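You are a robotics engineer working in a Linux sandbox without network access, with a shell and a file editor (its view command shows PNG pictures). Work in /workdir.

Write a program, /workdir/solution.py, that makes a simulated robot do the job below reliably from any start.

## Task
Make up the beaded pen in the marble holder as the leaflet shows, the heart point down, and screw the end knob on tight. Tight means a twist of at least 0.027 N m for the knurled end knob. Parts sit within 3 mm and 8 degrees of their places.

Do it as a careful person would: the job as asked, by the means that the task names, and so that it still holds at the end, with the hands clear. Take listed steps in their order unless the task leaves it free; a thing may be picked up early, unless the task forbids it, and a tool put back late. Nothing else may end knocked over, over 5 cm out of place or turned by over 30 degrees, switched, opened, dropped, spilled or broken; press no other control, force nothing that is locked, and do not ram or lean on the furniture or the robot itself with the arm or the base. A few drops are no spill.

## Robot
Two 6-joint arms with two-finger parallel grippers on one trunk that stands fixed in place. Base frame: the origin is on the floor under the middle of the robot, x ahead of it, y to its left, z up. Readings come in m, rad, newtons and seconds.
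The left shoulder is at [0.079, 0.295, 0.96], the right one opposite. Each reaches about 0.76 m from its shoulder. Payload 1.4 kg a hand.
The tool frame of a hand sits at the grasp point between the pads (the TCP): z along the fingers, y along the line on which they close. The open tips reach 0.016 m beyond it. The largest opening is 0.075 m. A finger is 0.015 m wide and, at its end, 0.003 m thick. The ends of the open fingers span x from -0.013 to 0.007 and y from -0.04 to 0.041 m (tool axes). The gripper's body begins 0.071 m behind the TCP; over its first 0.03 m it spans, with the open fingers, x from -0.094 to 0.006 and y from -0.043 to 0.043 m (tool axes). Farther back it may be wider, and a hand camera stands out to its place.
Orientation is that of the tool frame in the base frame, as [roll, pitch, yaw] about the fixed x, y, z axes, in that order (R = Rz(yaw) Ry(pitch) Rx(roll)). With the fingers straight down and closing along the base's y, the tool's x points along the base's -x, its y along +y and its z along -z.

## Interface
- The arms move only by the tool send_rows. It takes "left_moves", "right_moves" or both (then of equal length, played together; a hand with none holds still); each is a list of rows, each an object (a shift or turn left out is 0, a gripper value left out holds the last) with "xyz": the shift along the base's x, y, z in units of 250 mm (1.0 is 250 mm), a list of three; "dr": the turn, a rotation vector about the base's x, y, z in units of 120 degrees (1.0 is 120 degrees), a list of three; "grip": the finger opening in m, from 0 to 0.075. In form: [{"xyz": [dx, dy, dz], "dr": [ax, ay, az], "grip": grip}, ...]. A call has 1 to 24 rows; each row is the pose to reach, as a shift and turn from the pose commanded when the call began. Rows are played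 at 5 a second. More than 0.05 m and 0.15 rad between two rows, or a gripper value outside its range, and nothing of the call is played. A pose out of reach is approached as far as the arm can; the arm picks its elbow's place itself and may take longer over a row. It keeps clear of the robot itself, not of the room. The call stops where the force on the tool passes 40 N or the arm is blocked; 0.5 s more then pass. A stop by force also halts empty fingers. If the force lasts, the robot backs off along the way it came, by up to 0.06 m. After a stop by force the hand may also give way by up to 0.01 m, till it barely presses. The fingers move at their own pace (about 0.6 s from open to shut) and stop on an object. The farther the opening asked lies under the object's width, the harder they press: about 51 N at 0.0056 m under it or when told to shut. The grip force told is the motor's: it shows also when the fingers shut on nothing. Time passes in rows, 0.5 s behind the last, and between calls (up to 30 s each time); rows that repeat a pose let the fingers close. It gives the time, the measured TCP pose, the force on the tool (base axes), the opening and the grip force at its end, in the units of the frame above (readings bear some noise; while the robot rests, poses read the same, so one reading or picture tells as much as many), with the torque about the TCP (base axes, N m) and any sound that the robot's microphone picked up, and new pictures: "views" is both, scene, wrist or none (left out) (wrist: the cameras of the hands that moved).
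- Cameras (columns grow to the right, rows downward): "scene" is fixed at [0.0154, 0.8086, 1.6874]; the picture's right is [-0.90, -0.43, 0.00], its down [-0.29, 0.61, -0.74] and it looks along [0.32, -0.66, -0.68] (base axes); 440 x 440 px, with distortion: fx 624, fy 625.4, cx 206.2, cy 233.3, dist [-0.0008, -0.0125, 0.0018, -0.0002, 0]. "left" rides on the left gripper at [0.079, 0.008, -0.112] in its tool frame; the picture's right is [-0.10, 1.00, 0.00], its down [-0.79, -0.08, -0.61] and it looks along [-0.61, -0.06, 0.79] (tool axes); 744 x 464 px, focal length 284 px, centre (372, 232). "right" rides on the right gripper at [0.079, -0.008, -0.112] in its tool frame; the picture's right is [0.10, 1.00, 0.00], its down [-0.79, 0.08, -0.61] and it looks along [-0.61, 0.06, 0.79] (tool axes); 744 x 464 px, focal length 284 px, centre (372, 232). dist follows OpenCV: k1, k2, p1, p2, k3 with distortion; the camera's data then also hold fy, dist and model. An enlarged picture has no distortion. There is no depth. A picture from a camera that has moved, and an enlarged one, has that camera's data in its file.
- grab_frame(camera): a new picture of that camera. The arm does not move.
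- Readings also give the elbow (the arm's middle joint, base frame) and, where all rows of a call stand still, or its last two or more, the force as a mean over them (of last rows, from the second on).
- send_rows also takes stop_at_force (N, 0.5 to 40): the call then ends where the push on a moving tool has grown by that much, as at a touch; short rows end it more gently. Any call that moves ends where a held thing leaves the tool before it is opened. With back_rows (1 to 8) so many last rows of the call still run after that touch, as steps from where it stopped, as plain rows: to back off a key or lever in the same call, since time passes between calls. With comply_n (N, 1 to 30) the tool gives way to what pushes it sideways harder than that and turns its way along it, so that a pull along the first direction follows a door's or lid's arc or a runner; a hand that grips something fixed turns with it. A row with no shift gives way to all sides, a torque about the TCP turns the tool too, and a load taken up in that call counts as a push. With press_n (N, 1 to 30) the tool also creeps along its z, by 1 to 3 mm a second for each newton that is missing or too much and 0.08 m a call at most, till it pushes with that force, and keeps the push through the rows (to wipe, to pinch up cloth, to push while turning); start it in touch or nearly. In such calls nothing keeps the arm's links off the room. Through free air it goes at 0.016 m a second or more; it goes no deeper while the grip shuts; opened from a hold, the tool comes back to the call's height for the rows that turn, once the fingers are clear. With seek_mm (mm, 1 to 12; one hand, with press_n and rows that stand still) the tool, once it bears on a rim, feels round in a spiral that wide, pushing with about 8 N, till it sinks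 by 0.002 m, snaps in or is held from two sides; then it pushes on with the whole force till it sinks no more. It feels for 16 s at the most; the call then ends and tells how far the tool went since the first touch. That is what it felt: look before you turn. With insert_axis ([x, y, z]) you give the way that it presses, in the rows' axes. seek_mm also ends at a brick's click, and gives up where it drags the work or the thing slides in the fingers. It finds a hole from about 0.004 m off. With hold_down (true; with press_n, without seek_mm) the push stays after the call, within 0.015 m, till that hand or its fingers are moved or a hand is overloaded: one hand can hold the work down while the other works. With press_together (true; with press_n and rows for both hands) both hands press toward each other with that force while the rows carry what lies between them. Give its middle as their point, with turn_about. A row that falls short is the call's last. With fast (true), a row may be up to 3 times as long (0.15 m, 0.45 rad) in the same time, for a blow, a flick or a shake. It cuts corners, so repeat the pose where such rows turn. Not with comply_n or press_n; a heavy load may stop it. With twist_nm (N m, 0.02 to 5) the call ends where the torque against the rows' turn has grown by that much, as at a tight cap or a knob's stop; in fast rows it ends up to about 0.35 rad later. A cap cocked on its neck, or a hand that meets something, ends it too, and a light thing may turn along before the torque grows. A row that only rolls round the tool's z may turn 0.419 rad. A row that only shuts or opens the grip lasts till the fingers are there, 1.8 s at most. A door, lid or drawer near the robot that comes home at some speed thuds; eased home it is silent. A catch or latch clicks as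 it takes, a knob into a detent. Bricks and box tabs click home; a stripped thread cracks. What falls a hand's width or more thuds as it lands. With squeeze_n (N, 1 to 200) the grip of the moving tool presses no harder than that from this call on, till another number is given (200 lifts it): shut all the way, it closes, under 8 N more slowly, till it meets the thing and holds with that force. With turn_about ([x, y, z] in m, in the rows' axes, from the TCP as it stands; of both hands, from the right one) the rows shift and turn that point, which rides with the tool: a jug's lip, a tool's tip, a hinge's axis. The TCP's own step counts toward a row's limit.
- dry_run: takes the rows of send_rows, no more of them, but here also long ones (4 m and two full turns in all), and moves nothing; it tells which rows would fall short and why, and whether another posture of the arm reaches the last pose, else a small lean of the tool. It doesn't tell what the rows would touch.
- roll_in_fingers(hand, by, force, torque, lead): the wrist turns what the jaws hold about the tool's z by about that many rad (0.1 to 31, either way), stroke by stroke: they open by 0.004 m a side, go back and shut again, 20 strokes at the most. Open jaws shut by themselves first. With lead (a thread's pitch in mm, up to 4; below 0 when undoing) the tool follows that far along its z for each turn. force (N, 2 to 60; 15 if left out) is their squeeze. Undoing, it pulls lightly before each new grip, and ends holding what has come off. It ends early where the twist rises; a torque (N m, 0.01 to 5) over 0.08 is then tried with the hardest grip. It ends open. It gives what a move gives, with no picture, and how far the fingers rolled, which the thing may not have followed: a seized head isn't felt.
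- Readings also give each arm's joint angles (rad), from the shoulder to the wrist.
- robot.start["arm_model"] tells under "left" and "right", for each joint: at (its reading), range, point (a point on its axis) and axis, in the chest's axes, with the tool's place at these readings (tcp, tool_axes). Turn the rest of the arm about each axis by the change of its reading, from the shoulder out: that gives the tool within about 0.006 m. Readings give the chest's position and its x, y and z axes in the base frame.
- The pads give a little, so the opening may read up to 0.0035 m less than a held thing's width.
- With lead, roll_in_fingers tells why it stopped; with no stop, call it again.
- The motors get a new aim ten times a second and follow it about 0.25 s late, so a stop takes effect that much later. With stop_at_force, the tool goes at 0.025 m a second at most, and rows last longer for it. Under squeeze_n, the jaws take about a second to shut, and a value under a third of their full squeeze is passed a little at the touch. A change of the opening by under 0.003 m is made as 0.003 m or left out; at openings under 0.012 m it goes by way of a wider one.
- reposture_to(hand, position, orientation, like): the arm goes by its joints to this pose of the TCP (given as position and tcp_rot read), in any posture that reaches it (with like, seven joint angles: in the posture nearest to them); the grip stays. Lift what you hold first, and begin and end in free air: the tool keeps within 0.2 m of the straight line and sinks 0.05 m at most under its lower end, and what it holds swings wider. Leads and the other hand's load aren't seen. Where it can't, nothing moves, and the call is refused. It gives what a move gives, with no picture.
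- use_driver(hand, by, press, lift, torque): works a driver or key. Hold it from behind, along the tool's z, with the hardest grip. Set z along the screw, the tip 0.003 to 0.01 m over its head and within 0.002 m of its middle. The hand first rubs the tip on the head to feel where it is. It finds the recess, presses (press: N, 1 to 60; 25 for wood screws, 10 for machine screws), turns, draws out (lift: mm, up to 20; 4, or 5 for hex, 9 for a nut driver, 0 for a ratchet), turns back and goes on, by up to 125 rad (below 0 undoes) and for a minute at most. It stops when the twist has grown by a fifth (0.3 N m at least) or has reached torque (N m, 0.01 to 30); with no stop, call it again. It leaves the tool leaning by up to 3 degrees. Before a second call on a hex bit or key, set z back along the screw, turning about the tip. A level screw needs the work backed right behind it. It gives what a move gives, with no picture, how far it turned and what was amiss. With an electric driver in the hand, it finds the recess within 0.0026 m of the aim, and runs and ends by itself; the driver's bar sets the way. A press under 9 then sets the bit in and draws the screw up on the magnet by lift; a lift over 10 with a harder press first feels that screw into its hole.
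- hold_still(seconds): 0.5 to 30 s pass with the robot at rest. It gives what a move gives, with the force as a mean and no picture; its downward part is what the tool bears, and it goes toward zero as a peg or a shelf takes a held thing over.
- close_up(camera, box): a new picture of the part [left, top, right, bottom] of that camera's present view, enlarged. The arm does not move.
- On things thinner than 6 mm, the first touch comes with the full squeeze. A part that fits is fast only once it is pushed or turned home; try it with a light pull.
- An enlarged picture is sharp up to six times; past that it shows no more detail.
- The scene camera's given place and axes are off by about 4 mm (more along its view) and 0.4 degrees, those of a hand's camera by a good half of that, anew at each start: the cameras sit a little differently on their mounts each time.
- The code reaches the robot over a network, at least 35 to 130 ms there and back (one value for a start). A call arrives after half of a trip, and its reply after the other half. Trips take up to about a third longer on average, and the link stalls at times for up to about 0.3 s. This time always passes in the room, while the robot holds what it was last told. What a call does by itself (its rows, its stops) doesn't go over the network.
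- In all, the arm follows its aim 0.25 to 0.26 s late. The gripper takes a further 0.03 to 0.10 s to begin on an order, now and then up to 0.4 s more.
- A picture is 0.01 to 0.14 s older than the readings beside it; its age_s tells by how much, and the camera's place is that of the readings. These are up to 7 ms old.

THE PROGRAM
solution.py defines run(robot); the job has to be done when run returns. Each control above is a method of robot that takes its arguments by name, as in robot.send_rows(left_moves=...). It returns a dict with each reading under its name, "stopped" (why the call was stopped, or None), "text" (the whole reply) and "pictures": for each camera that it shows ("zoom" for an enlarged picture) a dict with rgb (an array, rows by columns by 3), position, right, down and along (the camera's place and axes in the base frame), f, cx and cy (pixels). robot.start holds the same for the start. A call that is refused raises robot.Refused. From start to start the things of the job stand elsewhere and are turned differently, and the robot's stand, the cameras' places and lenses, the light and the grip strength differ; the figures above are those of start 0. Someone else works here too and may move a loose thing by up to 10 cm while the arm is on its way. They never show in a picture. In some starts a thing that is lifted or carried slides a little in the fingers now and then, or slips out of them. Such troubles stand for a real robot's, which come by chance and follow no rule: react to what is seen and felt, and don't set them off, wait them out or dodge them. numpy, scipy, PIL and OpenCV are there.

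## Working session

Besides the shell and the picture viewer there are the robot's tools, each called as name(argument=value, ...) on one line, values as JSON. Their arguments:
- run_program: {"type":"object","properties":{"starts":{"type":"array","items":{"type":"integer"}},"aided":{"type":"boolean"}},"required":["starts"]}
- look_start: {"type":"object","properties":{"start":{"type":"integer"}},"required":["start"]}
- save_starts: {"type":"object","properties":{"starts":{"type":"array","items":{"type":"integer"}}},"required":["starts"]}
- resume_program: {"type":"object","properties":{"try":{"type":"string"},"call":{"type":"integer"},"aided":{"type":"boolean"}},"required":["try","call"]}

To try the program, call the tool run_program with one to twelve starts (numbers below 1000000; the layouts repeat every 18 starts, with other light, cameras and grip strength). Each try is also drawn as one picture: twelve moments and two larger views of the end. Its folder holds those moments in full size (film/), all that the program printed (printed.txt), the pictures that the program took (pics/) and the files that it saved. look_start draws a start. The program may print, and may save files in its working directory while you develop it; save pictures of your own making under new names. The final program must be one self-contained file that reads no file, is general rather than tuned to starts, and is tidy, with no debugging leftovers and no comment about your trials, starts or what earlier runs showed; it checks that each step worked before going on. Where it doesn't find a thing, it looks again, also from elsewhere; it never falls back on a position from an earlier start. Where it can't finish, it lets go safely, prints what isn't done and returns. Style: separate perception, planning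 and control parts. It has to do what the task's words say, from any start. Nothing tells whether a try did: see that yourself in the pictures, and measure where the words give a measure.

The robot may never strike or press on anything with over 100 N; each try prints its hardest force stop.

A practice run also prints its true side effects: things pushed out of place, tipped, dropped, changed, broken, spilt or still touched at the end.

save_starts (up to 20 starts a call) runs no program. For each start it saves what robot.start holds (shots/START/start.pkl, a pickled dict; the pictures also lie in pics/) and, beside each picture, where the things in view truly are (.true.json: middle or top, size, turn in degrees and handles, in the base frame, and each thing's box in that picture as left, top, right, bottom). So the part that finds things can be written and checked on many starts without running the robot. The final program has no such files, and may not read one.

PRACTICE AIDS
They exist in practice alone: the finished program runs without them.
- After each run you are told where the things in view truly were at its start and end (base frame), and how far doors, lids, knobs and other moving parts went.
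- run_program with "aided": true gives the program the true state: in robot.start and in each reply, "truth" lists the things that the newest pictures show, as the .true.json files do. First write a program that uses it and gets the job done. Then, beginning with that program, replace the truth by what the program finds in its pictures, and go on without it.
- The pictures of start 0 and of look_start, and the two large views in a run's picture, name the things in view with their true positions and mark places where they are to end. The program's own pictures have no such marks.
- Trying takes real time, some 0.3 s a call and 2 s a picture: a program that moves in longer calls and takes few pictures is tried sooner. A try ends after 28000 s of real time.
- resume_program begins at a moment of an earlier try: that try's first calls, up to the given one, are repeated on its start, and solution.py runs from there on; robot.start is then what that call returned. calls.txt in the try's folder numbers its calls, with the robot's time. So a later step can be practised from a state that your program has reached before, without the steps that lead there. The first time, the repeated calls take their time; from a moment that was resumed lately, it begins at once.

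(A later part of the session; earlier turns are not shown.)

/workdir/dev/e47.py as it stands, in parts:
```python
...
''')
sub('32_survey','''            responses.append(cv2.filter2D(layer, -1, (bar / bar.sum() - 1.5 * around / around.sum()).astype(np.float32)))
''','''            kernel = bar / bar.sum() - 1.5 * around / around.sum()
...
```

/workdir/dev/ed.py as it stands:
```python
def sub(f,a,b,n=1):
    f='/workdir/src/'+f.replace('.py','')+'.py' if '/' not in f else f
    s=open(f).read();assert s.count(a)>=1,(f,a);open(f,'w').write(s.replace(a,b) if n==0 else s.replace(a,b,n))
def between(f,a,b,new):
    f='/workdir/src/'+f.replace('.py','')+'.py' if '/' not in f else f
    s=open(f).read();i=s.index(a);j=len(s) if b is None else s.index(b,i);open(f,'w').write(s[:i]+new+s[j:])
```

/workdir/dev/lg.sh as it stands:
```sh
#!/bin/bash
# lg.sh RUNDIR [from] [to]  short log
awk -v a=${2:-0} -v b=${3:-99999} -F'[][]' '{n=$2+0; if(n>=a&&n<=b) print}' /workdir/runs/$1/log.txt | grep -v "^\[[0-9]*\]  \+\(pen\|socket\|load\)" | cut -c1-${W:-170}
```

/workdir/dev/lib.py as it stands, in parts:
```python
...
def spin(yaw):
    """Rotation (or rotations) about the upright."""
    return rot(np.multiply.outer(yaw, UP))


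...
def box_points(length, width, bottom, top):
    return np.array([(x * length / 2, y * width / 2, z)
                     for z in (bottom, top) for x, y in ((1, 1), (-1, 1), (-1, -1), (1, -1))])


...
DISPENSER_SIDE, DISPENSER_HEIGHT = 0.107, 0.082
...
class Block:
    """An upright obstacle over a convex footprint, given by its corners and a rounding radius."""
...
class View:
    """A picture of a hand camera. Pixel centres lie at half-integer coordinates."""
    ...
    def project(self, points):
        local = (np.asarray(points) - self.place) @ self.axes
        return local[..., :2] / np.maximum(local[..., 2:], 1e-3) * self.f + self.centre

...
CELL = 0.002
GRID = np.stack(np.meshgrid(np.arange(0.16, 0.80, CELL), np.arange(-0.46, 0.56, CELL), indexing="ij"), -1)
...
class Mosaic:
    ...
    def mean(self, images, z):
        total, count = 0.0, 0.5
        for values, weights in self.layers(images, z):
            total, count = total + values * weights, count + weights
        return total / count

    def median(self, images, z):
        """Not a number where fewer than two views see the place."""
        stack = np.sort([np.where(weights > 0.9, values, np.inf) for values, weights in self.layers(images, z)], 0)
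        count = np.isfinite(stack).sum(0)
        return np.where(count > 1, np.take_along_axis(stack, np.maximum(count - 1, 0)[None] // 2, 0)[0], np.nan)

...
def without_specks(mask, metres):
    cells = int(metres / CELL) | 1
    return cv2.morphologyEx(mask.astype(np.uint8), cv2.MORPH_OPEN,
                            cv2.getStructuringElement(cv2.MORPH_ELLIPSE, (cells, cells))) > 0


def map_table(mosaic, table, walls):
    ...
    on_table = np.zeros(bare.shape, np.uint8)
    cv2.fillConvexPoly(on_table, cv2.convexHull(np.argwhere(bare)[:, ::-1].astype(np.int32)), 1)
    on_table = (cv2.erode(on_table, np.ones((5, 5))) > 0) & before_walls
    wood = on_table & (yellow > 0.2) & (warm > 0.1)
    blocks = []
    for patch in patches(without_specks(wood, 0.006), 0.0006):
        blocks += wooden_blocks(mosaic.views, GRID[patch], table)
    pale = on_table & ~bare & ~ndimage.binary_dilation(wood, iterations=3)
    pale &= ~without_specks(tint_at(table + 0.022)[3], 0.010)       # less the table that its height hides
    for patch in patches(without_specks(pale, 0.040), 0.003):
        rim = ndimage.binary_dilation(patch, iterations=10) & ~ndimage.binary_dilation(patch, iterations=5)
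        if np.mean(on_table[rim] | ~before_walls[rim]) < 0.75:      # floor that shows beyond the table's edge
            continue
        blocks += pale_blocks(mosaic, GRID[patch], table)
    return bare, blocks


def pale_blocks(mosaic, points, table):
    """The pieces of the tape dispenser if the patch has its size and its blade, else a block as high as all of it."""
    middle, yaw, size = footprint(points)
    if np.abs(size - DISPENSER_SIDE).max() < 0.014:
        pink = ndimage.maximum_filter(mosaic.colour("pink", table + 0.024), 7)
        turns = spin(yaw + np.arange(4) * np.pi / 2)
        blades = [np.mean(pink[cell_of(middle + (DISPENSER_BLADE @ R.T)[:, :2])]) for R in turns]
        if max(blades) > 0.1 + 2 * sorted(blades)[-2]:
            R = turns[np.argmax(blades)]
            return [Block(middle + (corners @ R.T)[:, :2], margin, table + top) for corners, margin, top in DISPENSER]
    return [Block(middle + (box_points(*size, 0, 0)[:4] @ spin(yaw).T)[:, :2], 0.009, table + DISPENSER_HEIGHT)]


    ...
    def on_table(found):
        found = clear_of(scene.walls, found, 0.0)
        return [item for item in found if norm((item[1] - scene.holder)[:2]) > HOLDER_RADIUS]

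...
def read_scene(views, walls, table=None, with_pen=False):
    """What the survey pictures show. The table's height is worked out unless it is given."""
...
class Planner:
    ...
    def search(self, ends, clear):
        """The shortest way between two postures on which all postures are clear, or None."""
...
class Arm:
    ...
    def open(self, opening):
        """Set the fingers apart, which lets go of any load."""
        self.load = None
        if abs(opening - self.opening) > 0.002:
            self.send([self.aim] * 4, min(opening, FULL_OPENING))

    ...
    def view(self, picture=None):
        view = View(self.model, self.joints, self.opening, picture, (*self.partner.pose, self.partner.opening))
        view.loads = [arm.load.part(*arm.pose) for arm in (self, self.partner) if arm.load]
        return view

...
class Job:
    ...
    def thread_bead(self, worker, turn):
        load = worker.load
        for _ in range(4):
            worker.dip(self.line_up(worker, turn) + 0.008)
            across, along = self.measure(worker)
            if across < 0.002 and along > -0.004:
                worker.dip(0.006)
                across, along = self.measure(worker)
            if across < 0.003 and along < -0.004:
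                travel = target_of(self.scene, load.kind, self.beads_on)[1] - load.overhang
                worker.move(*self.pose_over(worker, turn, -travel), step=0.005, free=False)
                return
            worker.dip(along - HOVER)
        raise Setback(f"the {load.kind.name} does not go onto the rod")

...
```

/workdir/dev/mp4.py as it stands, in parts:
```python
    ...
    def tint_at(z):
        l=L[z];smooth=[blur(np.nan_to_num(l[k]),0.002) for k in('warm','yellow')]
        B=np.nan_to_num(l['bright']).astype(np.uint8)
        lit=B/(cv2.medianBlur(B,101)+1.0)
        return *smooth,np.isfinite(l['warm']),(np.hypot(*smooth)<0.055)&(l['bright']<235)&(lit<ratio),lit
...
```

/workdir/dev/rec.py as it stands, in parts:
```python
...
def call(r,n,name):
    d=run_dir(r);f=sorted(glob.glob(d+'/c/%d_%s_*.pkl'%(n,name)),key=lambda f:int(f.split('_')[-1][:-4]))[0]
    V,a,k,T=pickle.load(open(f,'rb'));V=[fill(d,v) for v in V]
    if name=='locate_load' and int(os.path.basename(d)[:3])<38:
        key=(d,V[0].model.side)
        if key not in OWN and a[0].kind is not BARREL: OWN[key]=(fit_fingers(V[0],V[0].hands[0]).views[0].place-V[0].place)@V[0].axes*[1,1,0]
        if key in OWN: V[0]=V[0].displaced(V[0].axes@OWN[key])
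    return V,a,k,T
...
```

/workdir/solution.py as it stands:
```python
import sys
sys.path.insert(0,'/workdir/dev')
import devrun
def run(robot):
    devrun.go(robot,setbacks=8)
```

```bash
cd /workdir; cat > /tmp/s.py <<'E'
import glob,re
rows=[]
for f in sorted(glob.glob('runs/0[45]*/log.txt')):
    L=[l for l in open(f) if re.search(r'dip|across|PICK|SETBACK|height',l)]
    kind=None
    for i,l in enumerate(L):
        if 'PICK' in l: kind=l.split('PICK')[1].split()[0]
        if ' dip ' in l and i+1<len(L) and 'across' in L[i+1] and kind not in('end','pen'):
            by=float(l.split('dip')[1].split()[0])
            a,b=[float(x) for x in re.findall(r'-?\d+\.?\d*',L[i+1].split('along')[1])]
            if by>0 and b<-4: rows.append((a,b,kind,f.split('/')[1],l.split()[0]))
rows.sort(reverse=True);print(len(rows));[print(r) for r in rows[:14]]
E
python3 /tmp/s.py; W=190 dev/lg.sh 050_start231 130 190; grep -n "^\[14[0-5]\]" runs/050_start231/log.txt | cut -c1-200; cat src/35_locate.py
```

```text
351
(3.8, -8.9, 'gold', '042_start71', '[240]')
(3.8, -12.8, 'gold', '044_start89', '[230]')
(3.1, -10.8, 'green', '050_start217', '[473]')
(2.7, -5.5, 'purple', '041_start62', '[165]')
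(2.4, -6.6, 'gold', '041_start62', '[236]')
(1.9, -10.9, 'heart', '040_start52', '[247]')
(1.8, -8.5, 'purple', '041_start59', '[148]')
(1.7, -5.0, 'purple', '048_start122', '[350]')
(1.7, -9.1, 'heart', '041_start62', '[278]')
(1.7, -9.4, 'purple', '048_start120', '[140]')
(1.7, -12.1, 'gold', '042_start75', '[288]')
(1.6, -6.0, 'purple', '042_start71', '[190]')
(1.6, -9.7, 'gold', '042_start84', '[258]')
(1.5, -9.3, 'purple', '047_start106', '[146]')
[130]  => across, along [1.5 9.5]
[130]  landing miss 1.9 wrist [-5.2 -7.9]
[135]  => across, along [ 1.4 10.2]
[135]  landing miss 0.7 wrist [2.2 2.7]
[136]  dip 18.2 went 18.2 [-1.4 35.8 0.4 0.3 -3.5 -0.4]
[140]  => across, along [ 0.6 -9. ]
[145] SETBACK the pen is not where it stood
[179] scene table 735.0 holder [566. 210. 779.] pen True walls 1 blocks 11 [('gre', 390, -240, 747), ('hea', 502, 92, 752), ('hea', 448, -292, 757), ('end', 374, -138, 742), ('end', 416, 20,
[185]  height purple bead 16.4 expected 16.0 [0.94, 0.89]
[185] ---- step 2 real 319s cpu 43s
43:[140]  load [139, 140] off [ 2. -0. 10.6] purple bead [569.1 209.5 902.4] ax[1.6 0.4] yaw49 T-off [ 2.1 -0.5 -2.6] yaw 164 tilt 2 F0.85 [0.97, 0.97] 2 [-0.2 -2.6 -1.4]
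44:[140]  pen [137, 138] pen barrel [568.7 210.1 825.3] ax[ 0.6 -0.2] yaw0 T-off [ 1.7 0.1 -1.7] yaw -50 tilt 0 [0.98, 0.98]
45:[140]  => across, along [ 0.6 -9. ]
46:[145] SETBACK the pen is not where it stood
# =============================================================================
# Perception: exact poses from enlarged pictures
# =============================================================================

FOUND = 0.45        # share of its outline that has to show for a part to count as seen


def shade(view, point, metres):
    """The picture's brightness on a log scale, smoothed over that much at the point's distance."""
    grey = np.log(view.rgb.mean(2, dtype=np.float32) + 10)
    return cv2.GaussianBlur(grey, None, max(metres * view.f / view.depth(point), 0.5))


def find_bore(views, centre):
    """The direction of a round bead's bore, from the dark mouths that show and those that fail to."""
    k = np.arange(2500) + 0.5
    axes = level(k * 2.399963) * np.sqrt(1 - (k / len(k)) ** 2)[:, None] + (k / len(k))[:, None] * UP
    first = unit(np.cross(axes, [0.6, 0.8, 0.0]))
    angles = np.arange(10)[:, None] * np.pi / 5
    around = np.cos(angles) * first[:, None] + np.sin(angles) * np.cross(axes, first)[:, None]
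    scores = np.zeros(len(axes))
    for view in views:
        toward, image = unit(view.place - centre), shade(view, centre, 0.0003)
        facing = axes @ toward
        ends = (axes * np.sign(facing)[:, None])[:, None]
        mouth = view.sample(image, view.project(centre + 0.006 * ends + 0.0011 * around)).mean(1)
        rim = view.sample(image, view.project(centre + 0.007 * ends + 0.0033 * around))
        contrast = np.clip(np.percentile(rim, 25, axis=1) - mouth, 0, 1.2)
        scores += np.clip((np.abs(facing) - 0.2) / 0.35, 0, 1) * (contrast - 0.15)
    weights = np.maximum(scores - scores.max() + 0.1, 0) * (np.abs(axes @ axes[scores.argmax()]) > 0.97)
    return upward(np.linalg.eigh((axes.T * weights) @ axes)[1][:, -1])


def lying_along(axis):
    """A part's frame with its bore along the axis and its y level."""
    return spin(heading(axis)) @ rot([0, angle_between(axis, UP), 0])


def resting_guesses(sighting):
    """Each part that has the sighted colour, in each way in which it may lie."""
    if sighting.kind is BARREL:
        turned = [spin(end + nudge) @ sighting.R for end in (0, np.pi) for nudge in np.linspace(-0.1, 0.1, 5)]
        return [(Part(BARREL, sighting.p - PINK_MIDDLE * R[:, 2], R), 0.05) for R in turned]
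    return [(Part(kind, sighting.p, spin(np.radians(yaw)) @ rot(turn)), 0.2 if period else 0.001)
            for kind in (PURPLE, GREEN, HEART, SPACER, KNOB) if kind.colour == sighting.kind.colour
            for turn, period in kind.rests for yaw in range(0, period or 1, 30)]


def misfit(fit, kind):
    """What speaks against a fit: its colour goes on beyond it, or a barrel's rod shows at the wrong end."""
    if kind is not BARREL:
        return max(spill(view, kind.pieces, fit.p, fit.R) for view in fit.views)
    rod, shares = np.linspace(0.025, ROD_TOP, 20), []
    for view in fit.views:
        gold = ndimage.maximum_filter(likeness(view, "gold"), 1 + int(0.005 * view.f / max(view.depth(fit.p), 0.05)))
        pixels = view.project(fit.p + np.multiply.outer([2 * PINK_MIDDLE - rod, rod], fit.R[:, 2]))
        shares.append(np.mean(view.sample(gold, pixels) * view.inside(pixels), 1))
    wrong_end, right_end = np.max(shares, 0)
    return max(wrong_end - right_end, 0.0)


def identify(views, sighting):
    """The part that enlarged pictures from different sides show at a sighted place, or None."""
    best, best_score = None, FOUND
    for guess, yaw_spread in resting_guesses(sighting):
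        prior = spread_about(np.eye(3), 0.006, [0.015, 0.015, yaw_spread])
        fit = fit_outline(guess.kind.pieces, views, guess.p, guess.R, prior, reach=0.010, slack=0.0005)
        score = fit.support - misfit(fit, guess.kind) + 0.03 * (guess.axis[2] > 0.99)
        if score > best_score and min(fit.supports) > 0.6 * FOUND:
            best, best_score = (guess, fit), score
    if best is None:
        return None
    guess, fit = best
    R = spin(heading((fit.R @ guess.R.T)[:, 0])) @ guess.R
    if guess.kind.is_ball:
        axis = find_bore(fit.views, fit.p)
        R = np.eye(3) if axis[2] > np.cos(np.radians(25)) else lying_along(axis)
    return Part(guess.kind, fit.p, R, True)


def relocate(views, part):
    """A resting part's pose as the last picture shows it, with the earlier ones for depth; None if it is gone."""
    turning = not part.kind.is_ball and (part.axis[2] < 0.99 or part.kind is HEART)
    slack = [0.0007 if view.model is views[-1].model else 0.002 for view in views[:-1]] + [0.0001]
    for first, rise in ((0, 0.004), (-1, 0.0005)):      # if the pictures disagree, the last one alone has to do
        prior = spread_about(np.eye(3), [0.004, 0.004, rise], [0.002, 0.002, 0.05 if turning else 0.002])
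        fit = fit_outline(part.kind.pieces, views[first:], part.p, part.R, prior, slack=slack[first:])
        if fit.supports[-1] - spill(fit.views[-1], part.kind.pieces, fit.p, fit.R) > 0.9 * FOUND:
            return replace(part, p=fit.p, R=fit.R)
    return None


def socket_in(view, guess):
    """The ray to the socket's mouth and the heading of one of its flats, or None if it does not show."""
    def shifts_within(wide, high, step):
        aside, upward = combinations_of(*(np.arange(-reach, reach + 1e-6, step) for reach in (wide, high)))
        offsets = np.outer(aside, across) + np.outer(upward, np.cross(toward, across))
        return (view.project(guess + offsets) - view.project(guess))[:, None]

    def values(points, shifts):
        return view.sample(image, view.project(guess + points.reshape(-1, 3)) + shifts)

    toward = unit(view.place - guess)
    across = unit(np.cross(UP, toward))
    image, shifts = shade(view, guess, 0.0002), shifts_within(0.012, 0.003 + 0.011 * toward[2], 0.0005)
    disc, ring = turned_solid([(1.5, -1.5), (3.5, -1.5)], 12), turned_solid([(9, 0), (11, 0)], 12)
    darkness = np.percentile(values(ring, shifts), 35, axis=1) - values(disc, shifts).mean(1)
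    if darkness.max() < 0.42:
        return None
    shifts, image = shifts[darkness.argmax()] + shifts_within(0.003, 0.002, 0.0002), np.exp(image / 2)
    yaws, scores = np.radians(np.arange(0, 60, 2)), []
    for yaw in yaws:
        out, along = (level(yaw + start + np.arange(6) * np.pi / 3)[:, None] for start in (0, np.pi / 2))
        edges = np.array([apothem * (out + np.linspace(-0.45, 0.45, 6)[:, None] * along) + z * UP
                          for apothem, z in ((0.00525, -0.00155), (0.0068, 0.0))])
        steps = values(edges + 0.0003 * out, shifts) - values(edges - 0.0003 * out, shifts)
        scores.append(np.sqrt(np.abs(steps.reshape(len(shifts), 12, -1).mean(2))).sum(1))
    k, j = np.unravel_index(np.argmax(scores), (len(yaws), len(shifts)))
    return view.ray(view.project(guess) + shifts[j, 0]), yaws[k]


def locate_socket(views, guess, fewest):
    """The socket's mouth and the heading of one of its flats. It has to show in so many of the pictures."""
    seen = [(view.place, *found) for view in views if (found := socket_in(view, guess))]
    if len(seen) < fewest:
        raise Setback("the holder's socket does not show")
    places, rays, yaws = map(np.array, zip(*seen))
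    return nearest_point(places, rays, guess), np.angle(np.exp(6j * yaws).sum()) / 6


def fit_fingers(view, hand):
    """The fit that displaces a picture so that this hand's fingers show where they are."""
    p, R, opening = hand
    return fit_outline(finger_ends(opening), [view], p, R, spread_about(R, 1e-5, 1e-3), 0.010, 0.008, p)


def mend_mount(model, views):
    """Correct a camera's place on its hand, across its line of sight, by where its own fingers show."""
    shifts = [(fit_fingers(view, view.hands[0]).views[0].place - view.place) @ view.axes for view in views]
    model.mount_place = model.mount_place + model.mount_axes[:, :2] @ np.median(shifts, 0)[:2]


def locate_load(views, load):
    """The held part, from the holding hand's picture and then the watching one's, and the pictures made to agree.

    The part may have slid along the pads, and turned about the line on which they close.
    """
    (own, watching), kind, slack = views, load.kind, 0.003
    part, pieces = load.part(own.tcp, own.tool), kind.pieces
    fingers = fit_fingers(watching, own.hands[0])
    if fingers.support > FOUND:
        watching, slack = fingers.views[0], 0.0007
    if kind.soft:
        squash = np.eye(3) - max(0.0, 1 - own.opening / load.width) * np.outer(load.turn[1], load.turn[1])
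        pieces = tuple((colour, points @ squash) for colour, points in pieces)

    def fit_turned(angle, slid):
        turn, pad = rot(angle * own.tool[:, 1]), own.tcp + PAD_DEPTHS[0] * own.tool[:, 2]
        prior = spread_about(own.tool, [slid, 0.0005, slid], 0.002 if kind.is_ball else [0.015, 20 * slid, 0.015])
        return fit_outline(pieces, [own, watching], pad + turn @ (part.p - pad), turn @ part.R, prior,
                           0.003 + 1.5 * slid, [0.0003, slack])

    fit = fit_turned(0.0, 0.002)
    if min(fit.supports) < 0.75:
        angles = np.radians([0] if kind.is_ball else np.arange(-3, 4) * (4 if kind is BARREL else 10))
        fits = [(fit, 0.0)] + [(fit_turned(angle, 0.004), 0.4 if angle else 0.15) for angle in angles]
        fit = max(fits, key=lambda tried: sum(tried[0].supports) - tried[1])[0]
    if min(fit.supports) < 0.7 * FOUND:
        raise Setback(f"the {kind.name} does not show between the fingers")
    return replace(part, p=fit.p, R=fit.R), fit.views


def locate_pen(views, pen, count, before=None, slack=0.00005):
    """The standing pen with so many beads on, and the pictures made to agree. before is a part over the rod's end."""
    def fit_from(guess):
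        pieces = pen_pieces(count) + (((None, (before.points - guess.p) @ guess.R),) if before else ())
        prior = spread_about(np.eye(3), 0.004, [0.025, 0.025, 0.002])
        return fit_outline(pieces, views, guess.p, guess.R, prior, 0.008, slack, before and before.p)

    upright = Part(BARREL, pen.at(MOUTH_LEVEL) - MOUTH_LEVEL * UP, turn_onto(pen.axis, UP) @ pen.R)
    fit = max(map(fit_from, (pen, upright)), key=lambda fit: fit.support)
    if min(fit.supports) < 0.6 * FOUND:
        raise Setback("the pen is not where it stood")
    return replace(pen, p=fit.p, R=fit.R), fit.views


def height_on_pen(views, pen, kind, expected):
    """How high in the barrel's frame a part of this kind sits on the rod, if it is near that height; else None."""
    prior = spread_about(pen.R, [0.0007, 0.0007, 0.004], [0.02, 0.02, 0.2 if kind is HEART else 0.002])
    fits = [fit_outline(kind.pieces, views, pen.at(expected), pen.R @ spin(np.radians(yaw)), prior, 0.005, 0.0003)
            for yaw in range(0, kind.rests[0][1] or 1, 30)]
    fit = max(fits, key=lambda fit: fit.support)
    offset = (fit.p - pen.p) @ pen.R
    return offset[2] if fit.support > FOUND and norm(offset[:2]) < 0.002 else None
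```

```bash
cd /workdir; export OMP_NUM_THREADS=1; grep -n "^\[2[34][0-9]\]" runs/042_start71/log.txt | grep -A9 "^.*\[239\]" | cut -c1-170;  grep -A12 "^\[229\]" runs/044_start89/log.txt | cut -c1-170; S=0.8 C=3 python3 dev/rec.py 50.231 144 145 137 138 139 140
```

```text
81:[239]  load [238, 239] off [ 2.  0.1 15.3] gold spacer [289.5 188.7 919.2] ax[-0.6 -0.9] yaw20 T-off [-9.5 -1.3 -2.8] yaw 98 tilt 2 F0.73 [0.97, 0.98] 2 [-2.3 2.5 3.8]
82:[239]  pen [236, 237] pen barrel [289.7 188.3 824.3] ax[-0.3 -0.1] yaw0 T-off [-11.3 -0.7 -2.7] yaw 55 tilt 2 [0.93, 0.9]
83:[239]  => across, along [ 0.7 12. ]
84:[239]  landing miss 0.4 wrist [-1.6 -0.1]
85:[240]  dip 20.0 went 19.3 [ 0.2 39.1 -2.7 4.1 0.2 -0.3]
86:[244]  load [243, 244] off [ 0.2 0.2 18.1] gold spacer [289.8 189.7 898.4] ax[ 0.1 -0. ] yaw20 T-off [-8.2 1.7 -3.6] yaw 98 tilt 1 F0.73 [0.88, 0.5] 9 [-2.5 0.9 3.8]
87:[244]  pen [241, 242] pen barrel [289.2 186.5 824.3] ax[-0.5 -0.3] yaw0 T-off [-11.8 -1.5 -2.7] yaw 55 tilt 2 [0.94, 0.8]
88:[244]  => across, along [ 3.8 -8.9]
89:[245]  dip -18.9 went -17.0 [ -0.3 -31.2 -2.9 -2.9 -0.3  0.5]
[229]  load [228, 229] off [ 2.4 0.1 14.3] gold spacer [289.7 187.9 918.9] ax[-0.9 -2.1] yaw19 T-off [-9.3 -0.1 -2.1] yaw 97 tilt 3 F0.71 [0.99, 1] 2 [-2.1 1.2 4.3]
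[229]  pen [226, 227] pen barrel [290.1 187.9 824.3] ax[-0.6 -0.9] yaw0 T-off [-10.9 -0.1 -2.7] yaw 115 tilt 2 [0.96, 0.89]
[229]  => across, along [ 1.6 11.6]
[229]  landing miss 0.4 wrist [1.5 1.1]
[230]  dip 19.6 went 23.3 [ 0.6 43.1 0.7 5.6 -1.9 1.1]
[234]  load [233, 234] off [ 0.8 0. 16.6] gold spacer [288.5 187.2 894.3] ax[ 0.2 -0.4] yaw20 T-off [-8.5 2.2 -3.7] yaw 97 tilt 1 F0.71 [0.79, 0.53] 9 [-2.6 0.3 4.2]
[234]  pen [231, 232] pen barrel [289.1 185.2 824.1] ax[-1.5 -1.4] yaw0 T-off [-11.9 -2.8 -2.9] yaw 115 tilt 3 [0.92, 0.87]
[234]  => across, along [ 3.8 -12.8]
[235]  dip -22.8 went -26.3 [ -1.1 -50.5 -0.6 -3.9 -1.5  0.2]
[241]  load [240, 241] off [ 2.1 0.1 14.8] gold spacer [287.3 181.2 915.2] ax[-1.7 -1.2] yaw19 T-off [-10.7  0.2 -2.8] yaw 97 tilt 3 F0.72 [1, 0.95] 2 [-2.6 1.5 4.1]
[241]  pen [238, 239] pen barrel [289.1 189.1 824. ] ax[-1. -1.4] yaw0 T-off [-11.9  1.1 -3. ] yaw 115 tilt 2 [0.96, 0.83]
[241]  => across, along [5.6 8.4]
[241]  landing miss 6.6 wrist [-27.5 -12.6]
[247]  load [246, 247] off [ 2.3 0.1 14.5] gold spacer [287. 187.1 916.8] ax[-1.4 -2.4] yaw20 T-off [-10.  0.1 -2.2] yaw 97 tilt 3 F0.73 [0.99, 1] 2 [-2.5 1.6 4.5]
[247]  pen [244, 245] pen barrel [289.2 189. 824.4] ax[-1. -1.3] yaw0 T-off [-11.8  1.  -2.6] yaw 115 tilt 2 [0.94, 0.82]
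[247]  => across, along [0.6 9.4]
```

View /workdir/a.png

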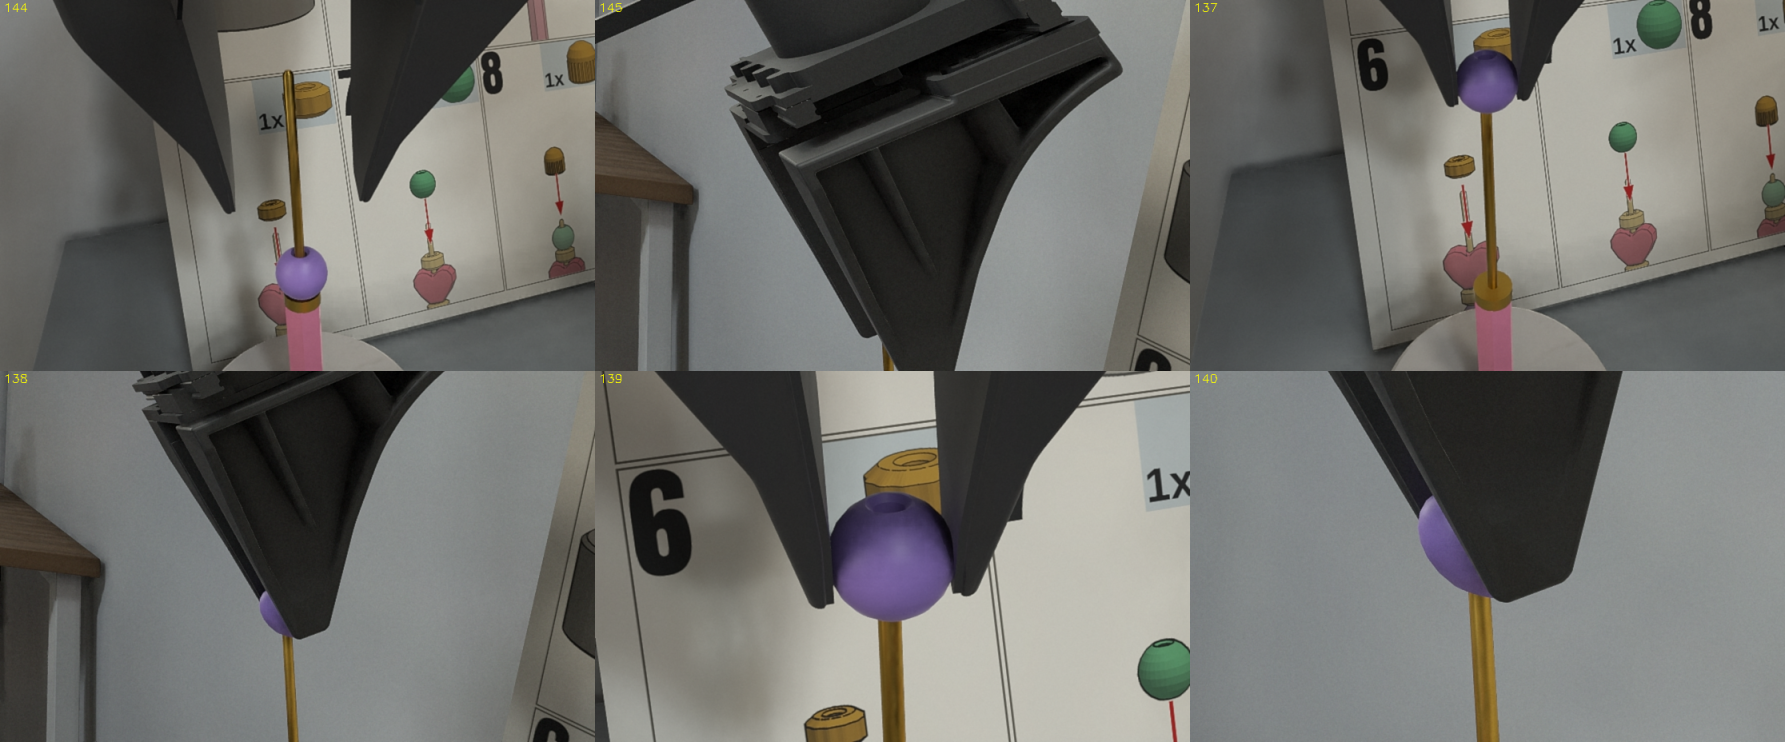

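```bash
cd /workdir; cat src/50_control.py; sed -n 1,400p src/20_calib.py | grep -n "class View" -A75
```

```text
# =============================================================================
# Control
# =============================================================================

ROW_SHIFT, ROW_TURN, ROWS_PER_CALL = 0.25, np.radians(120), 24
LEAST_GRIP = 0.8        # N; with less, there is nothing between the fingers


class JointLag:
    """Running estimate of how far each joint trails its aim: a droop, and friction against the motion."""

    def __init__(self):
        self.state = np.column_stack([np.zeros(6), np.array([3.0, 10.0, 8.0, 4.5, 5.5, 6.0]) * 1e-3])
        self.doubt = np.array([np.diag([0.005, 0.3 * friction]) ** 2 for friction in self.friction])

    @property
    def droop(self):
        return self.state[:, 0]

    @property
    def friction(self):
        return self.state[:, 1]

    def learn(self, directions, lags, travel):
        """One Kalman step from a move through free air."""
        self.doubt += np.diag([0.0007 + 0.012 * min(travel, 0.6), 0.0002 + 0.003 * min(travel, 0.6)]) ** 2
        for j in np.flatnonzero(directions):
            slope, most = np.array([1.0, directions[j]]), max(0.015, 2 * np.sqrt(self.doubt[j, 0, 0]))
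            gain = self.doubt[j] @ slope / (slope @ self.doubt[j] @ slope + 0.001 ** 2)
            self.state[j] += gain * np.clip(lags[j] - slope @ self.state[j], -most, most)
            self.doubt[j] -= np.outer(gain, slope @ self.doubt[j])
        self.state[:] = np.clip(self.state, [-0.07, 0.001], [0.07, 0.025])

    def forget(self):
        """After a stop the robot takes a new aim, which is only roughly where the arm is read to be."""
        self.doubt[:, 0, 0] = 0.015 ** 2


class Arm:
    """Moves one arm to true poses, making up for the friction and the play in its joints."""

    PLAY = np.array([2.5, 0.5, 0.0, 0.5, 1.8, 0.7]) * 1e-3      # rad by which a link trails its motor

    def __init__(self, robot, side):
        self.robot, self.side = robot, side
        self.model = ArmModel(robot.start, side)
        self.planner = Planner(self.model)
        self.joints = self.model.chain.rest.copy()
        self.read(robot.start)
        self.aim = self.motors.copy()
        self.lag = JointLag()
        self.partner = self.load = None

    def read(self, reply):
        """Take in the readings; the tool's pose refines the coarsely given joint angles."""
        q = np.array(reply[self.side + "_joint angles"])[MOVING_JOINTS]
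        p, R, jacobian = self.model.chain.jacobian(q)
        turned = Rotation.from_euler("xyz", reply[self.side + "_tcp_rot"]).as_matrix()
        slopes = np.vstack([np.eye(6), 6 * jacobian[:3], jacobian[3:]])
        misses = np.r_[np.zeros(6), 6 * (reply[self.side + "_position"] - p), rotvec(turned @ R.T)]
        self.motors = q + np.linalg.lstsq(slopes, misses, rcond=None)[0]
        self.joints = np.clip(self.joints, self.motors - self.PLAY, self.motors + self.PLAY)
        self.opening, self.grip_force = reply[self.side + "_grip_width"], reply[self.side + "_gripper_force"]

    @property
    def pose(self):
        return self.model.pose(self.joints)

    def rows_for(self, aims):
        """Rows that lead the commanded pose through the joint aims."""
        from_p, from_R = self.model.chain.pose(self.aim)
        return [{"xyz": ((p - from_p) / ROW_SHIFT).tolist(), "dr": (rotvec(R @ from_R.T) / ROW_TURN).tolist()}
                for p, R in zip(*self.model.chain.pose(aims))]

    def subdivided(self, aims):
        """The aims, with more in between where a row would be too long."""
        path = np.vstack([self.aim, aims])
        p, R = self.model.chain.pose(path)
        counts = np.maximum(norm(np.diff(p, axis=0)) / 0.043, norm(rotvec(R[1:] @ np.swapaxes(R[:-1], 1, 2))) / 0.135)
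        return np.vstack([np.linspace(a, b, 2 + int(count))[1:] for a, b, count in zip(path, path[1:], counts)])

    def send(self, aims, grip=None, **options):
        """Play joint aims, one a row, and a finger opening. Tells whether the given twist ended the move."""
        aims = self.subdivided(aims)
        while len(aims):
            batch, aims = aims[:ROWS_PER_CALL], aims[ROWS_PER_CALL:]
            rows = self.rows_for(batch)
            if grip is not None:
                rows[0]["grip"] = float(grip)
            reply = self.robot.send_rows(**{self.side + "_moves": rows}, **options)
            self.read(reply)
            self.partner.read(reply)
            fell_short = "out of reach" in reply["text"]
            self.aim, stopped = batch[-1], reply["stopped"] or "out of reach" * fell_short
            if stopped:
                self.aim = self.motors + fell_short * self.lag.droop
                self.lag.forget()
            self.feel_load()
            if "torque grew" in stopped:
                return True
            if "left the tool" in stopped and self.load:        # it has only shifted between the pads
                rest = np.vstack([batch[1 + norm(batch - self.aim).argmin():], aims])
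                aims = self.subdivided(rest) if len(rest) else rest
            elif stopped:
                raise Setback(f"the {self.side} arm did not get through: {stopped}")
        return False

    def feel_load(self):
        if self.load and (self.opening < 0.5 * self.load.width or self.grip_force < LEAST_GRIP):
            kind, self.load = self.load.kind, None
            raise Setback(f"the {kind.name} has slipped out of the fingers")
        if self.load:
            self.load.felt_as(self.opening)

    def follow(self, path, free=True, **options):
        """Run through joint vectors, leading each joint by its friction, and come to rest gently and without strain.

        A move through free air also teaches how much the arm droops here.
        """
        lead, aims, at = np.zeros(6), [self.aim], self.joints
        for q in path:
            moving = np.abs(q - at) > 0.0008
            lead, at = np.where(moving, np.sign(q - at), lead), np.where(moving, q, at)
            aims.append(np.where(lead, q + self.lag.droop + lead * (self.lag.friction + self.PLAY), self.aim))
        last, before = aims[-1], self.motors
        creep = last - np.outer(0.6 ** np.arange(6), np.clip(last - aims[-2], -0.012, 0.012)) * 0.6
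        twisted = self.send([*aims[1:-1], *creep, last, last - 0.7 * lead * self.lag.friction], **options)
        if free:
            self.lag.learn(lead, last - self.motors, np.abs(self.motors - before).max())
        return twisted

    def slopes(self, point, joints=None):
        """How each joint shifts a point that rides with the tool."""
        _, _, points, axes = self.model.forward(self.joints if joints is None else joints)
        return np.cross(axes, point - points)

    def raised(self, joints, by):
        """The posture with the tool higher by that much, through the shoulder alone."""
        return joints + np.eye(6)[SHOULDER] * by / self.slopes(self.model.pose(joints)[0], joints)[SHOULDER, 2]

    def landing(self, point, target):
        """By how much a point of the tool would miss the target if the shoulder sank, and a wrist that mends it."""
        slopes, joints = self.slopes(point), self.joints.copy()
        miss = norm(point + slopes[SHOULDER] * (target - point)[2] / slopes[SHOULDER, 2] - target)
        joints[WRIST] += np.linalg.solve(slopes[WRIST + [SHOULDER]].T, target - point)[:2]
        return miss, joints

    def dip(self, by):
        """Lower the tool slowly by the shoulder alone, so that the other joints' friction plays no part."""
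        self.follow(np.linspace(self.joints, self.raised(self.joints, -by), 2 + int(abs(by) / 0.002))[1:], free=False)

    def swing_to(self, target):
        """Run the joints straight to a posture, easing in and out."""
        p, R = self.model.pose(np.linspace(self.joints, target, 12))
        length = norm(np.diff(p, axis=0)).max() * 11
        angle = norm(rotvec(R[1:] @ np.swapaxes(R[:-1], 1, 2))).max() * 11
        count = int(np.ceil(max(length / 0.035, angle / 0.11, 1e-3)))
        shares = np.r_[0.4, np.ones(count - 1), 0.45, 0.15] if count > 2 else np.ones(count)
        self.follow(self.joints + (np.cumsum(shares) / shares.sum())[:, None] * (target - self.joints))

    def move(self, p, R, step=0.02, pivot=(0, 0, 0), **options):
        """Carry the tool to a pose, with the pivot (a point in its frame) going straight."""
        at, turned = self.pose
        start, end, swing = at + turned @ pivot, p + R @ pivot, rotvec(R @ turned.T)
        count = int(np.ceil(max(norm(end - start) / step, norm(swing) / 0.1, 1e-3)))
        shares = np.arange(1, count + 1)[:, None] / count
        turns = rot(shares * swing) @ turned
        path, reached = self.model.joints_for(start + shares * (end - start) - turns @ pivot, turns, self.joints)
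        if not reached.all():
            raise Setback(f"the {self.side} arm cannot reach there")
        return self.follow(path, **options)

    def settle(self, p, R, tolerance=0.0007, tries=4):
        """Go to a pose through free air, and correct what it is missed by."""
        for _ in range(tries):
            at, turned = self.pose
            if norm(at - p) < tolerance and norm(rotvec(turned @ R.T)) < 0.015:
                break
            self.move(p, R)

    def shift(self, by, **options):
        p, R = self.pose
        self.move(p + by, R, **options)

    def open(self, opening):
        """Set the fingers apart, which lets go of any load."""
        self.load = None
        if abs(opening - self.opening) > 0.002:
            self.send([self.aim] * 4, min(opening, FULL_OPENING))

    def shut(self, squeeze):
        """Close the fingers till they rest on something or on each other."""
        self.send([self.aim] * 7, 0.0, squeeze_n=squeeze)
        for _ in range(4):
            before = self.opening
            self.send([self.aim] * 2)
            if before - self.opening < 0.0004:
                break

    def pinch(self, opening):
        """Close the fingers to an opening in small steps, which is gentler on a soft part than shutting them."""
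        for step in [*np.arange(opening, self.opening - 0.002, 0.0031)[::-1], opening, opening]:
            with contextlib.suppress(Setback):      # a part that bounces between the fingers is reported as lost
                self.send([self.aim] * 2, step, squeeze_n=200)

    def view(self, picture=None):
        view = View(self.model, self.joints, self.opening, picture, (*self.partner.pose, self.partner.opening))
        view.loads = [arm.load.part(*arm.pose) for arm in (self, self.partner) if arm.load]
        return view

    def look(self):
        """A whole picture of the hand's camera."""
        return self.view(self.robot.grab_frame(camera=self.side)["pictures"][self.side])

    def zoom(self, points, margin=0.0):
        """An enlarged picture that takes in the given points, with a margin in metres around them."""
        whole = self.view()
        points = np.atleast_2d(points)
        pixels = whole.project(points)
        extent = np.ptp(pixels, axis=0) + 2 * margin * whole.f / max(whole.depth(points).min(), 0.05)
        size = whole.size * np.clip(np.max(extent / whole.size), 1 / 6, 1)
        corner = np.clip((pixels.min(0) + pixels.max(0) - size) / 2, 0, whole.size - size)
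        box = np.round(np.r_[corner, corner + size]).astype(int).tolist()
        return self.view(self.robot.close_up(camera=self.side, box=box)["pictures"]["zoom"])
52:class View:
53-    """A picture of a hand camera. Pixel centres lie at half-integer coordinates."""
54-
55-    loads = ()      # the parts that the hands held
56-
57-    def __init__(self, model, joints, opening, picture=None, other_hand=None):
58-        self.model, self.joints, self.opening, self.other_hand = model, np.array(joints), opening, other_hand
59-        if picture is None:
60-            self.rgb, (self.f, self.centre), self.size = None, model.lens, model.picture_size
61-        else:
62-            self.rgb, self.f = picture["rgb"], picture["f"]
63-            self.centre = np.array([picture["cx"], picture["cy"]])
64-            self.size = np.array(self.rgb.shape[1::-1])
65-        self.update()
66-
67-    def update(self):
68-        self.tcp, self.tool = self.model.pose(self.joints)
69-        self.place, self.axes = self.model.camera(self.tcp, self.tool)
70-        self.hands = [(self.tcp, self.tool, self.opening)] + ([self.other_hand] if self.other_hand else [])
71-        self.cache = {}
72-
73-    def displaced(self, by):
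74-        """The same picture, taken to be from a place that far off."""
75-        view = copy.copy(self)
76-        view.place = self.place + by
77-        return view
78-
79-    def depth(self, points):
80-        return (np.asarray(points) - self.place) @ self.axes[:, 2]
81-
82-    def project(self, points):
83-        local = (np.asarray(points) - self.place) @ self.axes
84-        return local[..., :2] / np.maximum(local[..., 2:], 1e-3) * self.f + self.centre
85-
86-    def ray(self, pixels):
87-        flat = (np.asarray(pixels) - self.centre) / self.f
88-        return unit(np.concatenate([flat, np.ones_like(flat[..., :1])], -1) @ self.axes.T)
89-
90-    def at_height(self, pixels, z):
91-        rays = self.ray(pixels)
92-        return self.place + rays * (z - self.place[2]) / np.minimum(rays[..., 2:], -1e-3)
93-
94-    def inside(self, pixels, margin=0):
95-        return np.all((pixels >= margin) & (pixels < self.size - margin), -1)
96-
97-    def sample(self, image, pixels):
98-        """Interpolated values of an image at an array (rows by columns) of pixel coordinates."""
99-        grid = (np.asarray(pixels) - 0.5).astype(np.float32)
100-        return cv2.remap(image, grid, None, cv2.INTER_LINEAR, borderMode=cv2.BORDER_REPLICATE)
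101-
102-
103-def match_features(views):
104-    """Pixel pairs that show the same point, as (first view, second view, pixels, pixels)."""
105-    sift = cv2.SIFT_create(nfeatures=1200, contrastThreshold=0.02)
106-    found = []
107-    for view in views:
108-        points, descriptors = sift.detectAndCompute(cv2.cvtColor(view.rgb, cv2.COLOR_RGB2GRAY), None)
109-        found.append((np.array([k.pt for k in points]) + 0.25, descriptors))
110-    matches = []
111-    for i, j in itertools.combinations(range(len(views)), 2):
112-        if min(len(found[i][0]), len(found[j][0])) < 12:
113-            continue
114-        ours, theirs = found[i][1], found[j][1]
115-        distances = np.sum(ours ** 2, 1)[:, None] + np.sum(theirs ** 2, 1) - 2 * ours @ theirs.T
116-        best_two = np.partition(distances, 1, axis=1)[:, :2]
117-        first, second = found[i][0], found[j][0][distances.argmin(1)]
118-        moved = norm(first - second) > 6                # the gripper stands still in its own camera
119-        keep = moved & (best_two[:, 0] < 0.5 * best_two[:, 1])
120-        if keep.sum() < 15:
121-            continue
122-        first, second = first[keep], second[keep]
123-        _, inliers = cv2.findFundamentalMat(first, second, cv2.FM_RANSAC, 1.5, 0.99, 300)
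124-        if inliers is not None and inliers.sum() >= 14:
125-            keep = inliers.ravel() > 0
126-            matches.append((i, j, first[keep], second[keep]))
127-    return matches
```

```bash
cd /workdir/dev; export OMP_NUM_THREADS=1; cat > /tmp/q.py <<'E'
from q1 import *
for n in (138,145):
    v,T=view('50.231',n)
    pen=np.array(T['pen barrel'][0]['centre'])
    w=View(v.model,v.joints,v.opening)
    print(n,v.f,v.centre,v.size,w.f,w.centre,w.size,mm(v.place),mm(pen))
    print(w.project(pen+np.array([-.005,0.02,0.04,0.079,0.1])[:,None]*UP),v.project(pen+np.array([-.005,0.02,0.04,0.079,0.1])[:,None]*UP))
E
PYTHONPATH=.:$PYTHONPATH python3 /tmp/q.py; sed -n 137,146p ../runs/050_start231/calls.txt | cut -c1-250; grep -n "watcher\|^\[14[1-6]" ../runs/050_start231/log.txt | head -5
```

```text
138 776.1 [942.4 633.2] [744 464] 284.3 [372. 232.] [744 464] [412.5 -53.8 970.4] [567. 210. 827.]
[[161.2 -64.2]
 [164.1 -24.2]
 [166.3   6.4]
 [170.3  62.2]
 [172.3  90.5]] [[ 366.9 -175.4]
 [ 374.8  -66.1]
 [ 380.8   17.2]
 [ 391.8  169.7]
 [ 397.3  246.9]]
145 790.0 [951.3 644.6] [744 464] 284.3 [372. 232.] [744 464] [412.7 -53.6 970.9] [567. 210. 827.]
[[161.4 -65.9]
 [164.3 -25.7]
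 [166.5   4.9]
 [170.5  61. ]
 [172.5  89.3]] [[ 366.2 -183.1]
 [ 374.1  -71.4]
 [ 380.2   13.7]
 [ 391.3  169.4]
 [ 396.9  248.2]]
137 291.3 s close_up
138 291.4 s close_up
139 291.6 s close_up
140 291.7 s close_up
141 296.6 s send_rows
142 298.2 s send_rows
143 301.0 s send_rows
144 301.1 s close_up
145 301.2 s close_up
146 304.7 s send_rows
16:[81]  watcher dist 296.4 elev 19.0 az diff 114.2 worker yaw -49.8
33:[124]  watcher dist 316.4 elev 12.3 az diff 72.4 worker yaw -10.3
46:[145] SETBACK the pen is not where it stood
61:[219]  watcher dist 314.5 elev 12.6 az diff 48.8 worker yaw 14.7
94:[279]  watcher dist 308.1 elev 2.5 az diff 93.4 worker yaw -10.1
```

```bash
cd /workdir/dev; export OMP_NUM_THREADS=1; cat > e70.py <<'E'
from ed import *
sub('32_survey','''    pale &= ~without_specks(tint_at(table + 0.022)[3], 0.010)       # less the table that its height hides
''','''    pale &= ~without_specks(tint_at(table + 0.022)[3], 0.010)       # less the table that its height hides
    light = np.nan_to_num(mosaic.median(brightness, table + 0.005) * before_walls).astype(np.uint8)
    lighter = light > 1.05 * cv2.medianBlur(light, 101)
''')
sub('32_survey','''        if np.mean(on_table[rim] | ~before_walls[rim]) < 0.75:      # floor that shows beyond the table's edge
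            continue
        blocks += pale_blocks(mosaic, GRID[patch], table)
''','''        beyond_edge = np.mean(on_table[rim] | ~before_walls[rim]) < 0.75
        tinted_shadow = np.sum(lighter & patch) * CELL ** 2 < 0.002
        if not (beyond_edge or tinted_shadow):
            blocks += pale_blocks(mosaic, GRID[patch], table)
''')
sub('32_survey','''    """The pieces of the tape dispenser if the patch has its size and its blade, else a block as high as all of it."""''',
'''    """The pieces of the tape dispenser if the patch has its size and its blade, else a block that would hold it."""''')
sub('32_survey','''    return [Block(middle + (box_points(*size, 0, 0)[:4] @ spin(yaw).T)[:, :2], 0.009, table + DISPENSER_HEIGHT)]''',
'''    corners = box_points(*np.maximum(size, DISPENSER_SIDE - 0.014), 0, 0)[:4] @ spin(yaw).T
    return [Block(middle + corners[:, :2], 0.009, table + DISPENSER_HEIGHT)]''')
sub('60_job','''            if across < 0.003 and along < -0.004:''','''            if across < 0.0045 and along < -0.004:''')
E
PYTHONPATH=.:$PYTHONPATH python3 e70.py && cd .. && ./build.sh && cd dev && cat > /tmp/q.py <<'E'
from q1 import *
for r,n in (('50.215',50),('50.215',188),('50.215',326),('48.122',50),('48.122',466),('50.213',50),('50.233',50)):
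    V,a,k,T=call(r,n,'read_scene');s=read_scene(V,*a,**k)
    print(r,n,[(mm(np.atleast_2d(b.corners).mean(0)[:2]).astype(int).tolist(),mm(np.ptp(np.atleast_2d(b.corners),axis=0)[:2]).astype(int).tolist()) for b in s.blocks if b.top>s.table+0.05],T['washi dispenser'][0]['centre'])
E
PYTHONPATH=.:$PYTHONPATH python3 /tmp/q.py; cat ../build.sh
```

```text
50.215 50 [([371, -258], [98, 93]), ([648, 514], [143, 104])] [0.387, -0.27, 0.78]
50.215 188 [([354, -261], [93, 93])] [0.387, -0.27, 0.78]
50.215 326 [([393, -227], [47, 28])] [0.387, -0.27, 0.78]
48.122 50 [([463, -118], [93, 108])] [0.487, -0.12, 0.78]
48.122 466 [([460, -126], [93, 93])] [0.487, -0.12, 0.78]
50.213 50 [([505, -244], [131, 131])] [0.488, -0.27, 0.78]
50.233 50 [([388, -237], [45, 24])] [0.387, -0.27, 0.78]
#!/bin/bash
cd /workdir
python3 - "$@" <<'P'
import glob,sys
parts=[open(f).read().strip('\n') for f in sorted(glob.glob('src/*.py'))]
open('dev/lib.py','w').write('\n\n\n'.join(parts)+'\n')
P
```

```bash
cd /workdir && cp dev/lib.py solution.py && rm -rf src_051 && cp -r src src_051 && python3 -m pyflakes solution.py 2>&1 | head; awk 'length>120' solution.py | wc -l
```

```text
python3.13: No module named pyflakes
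0
```

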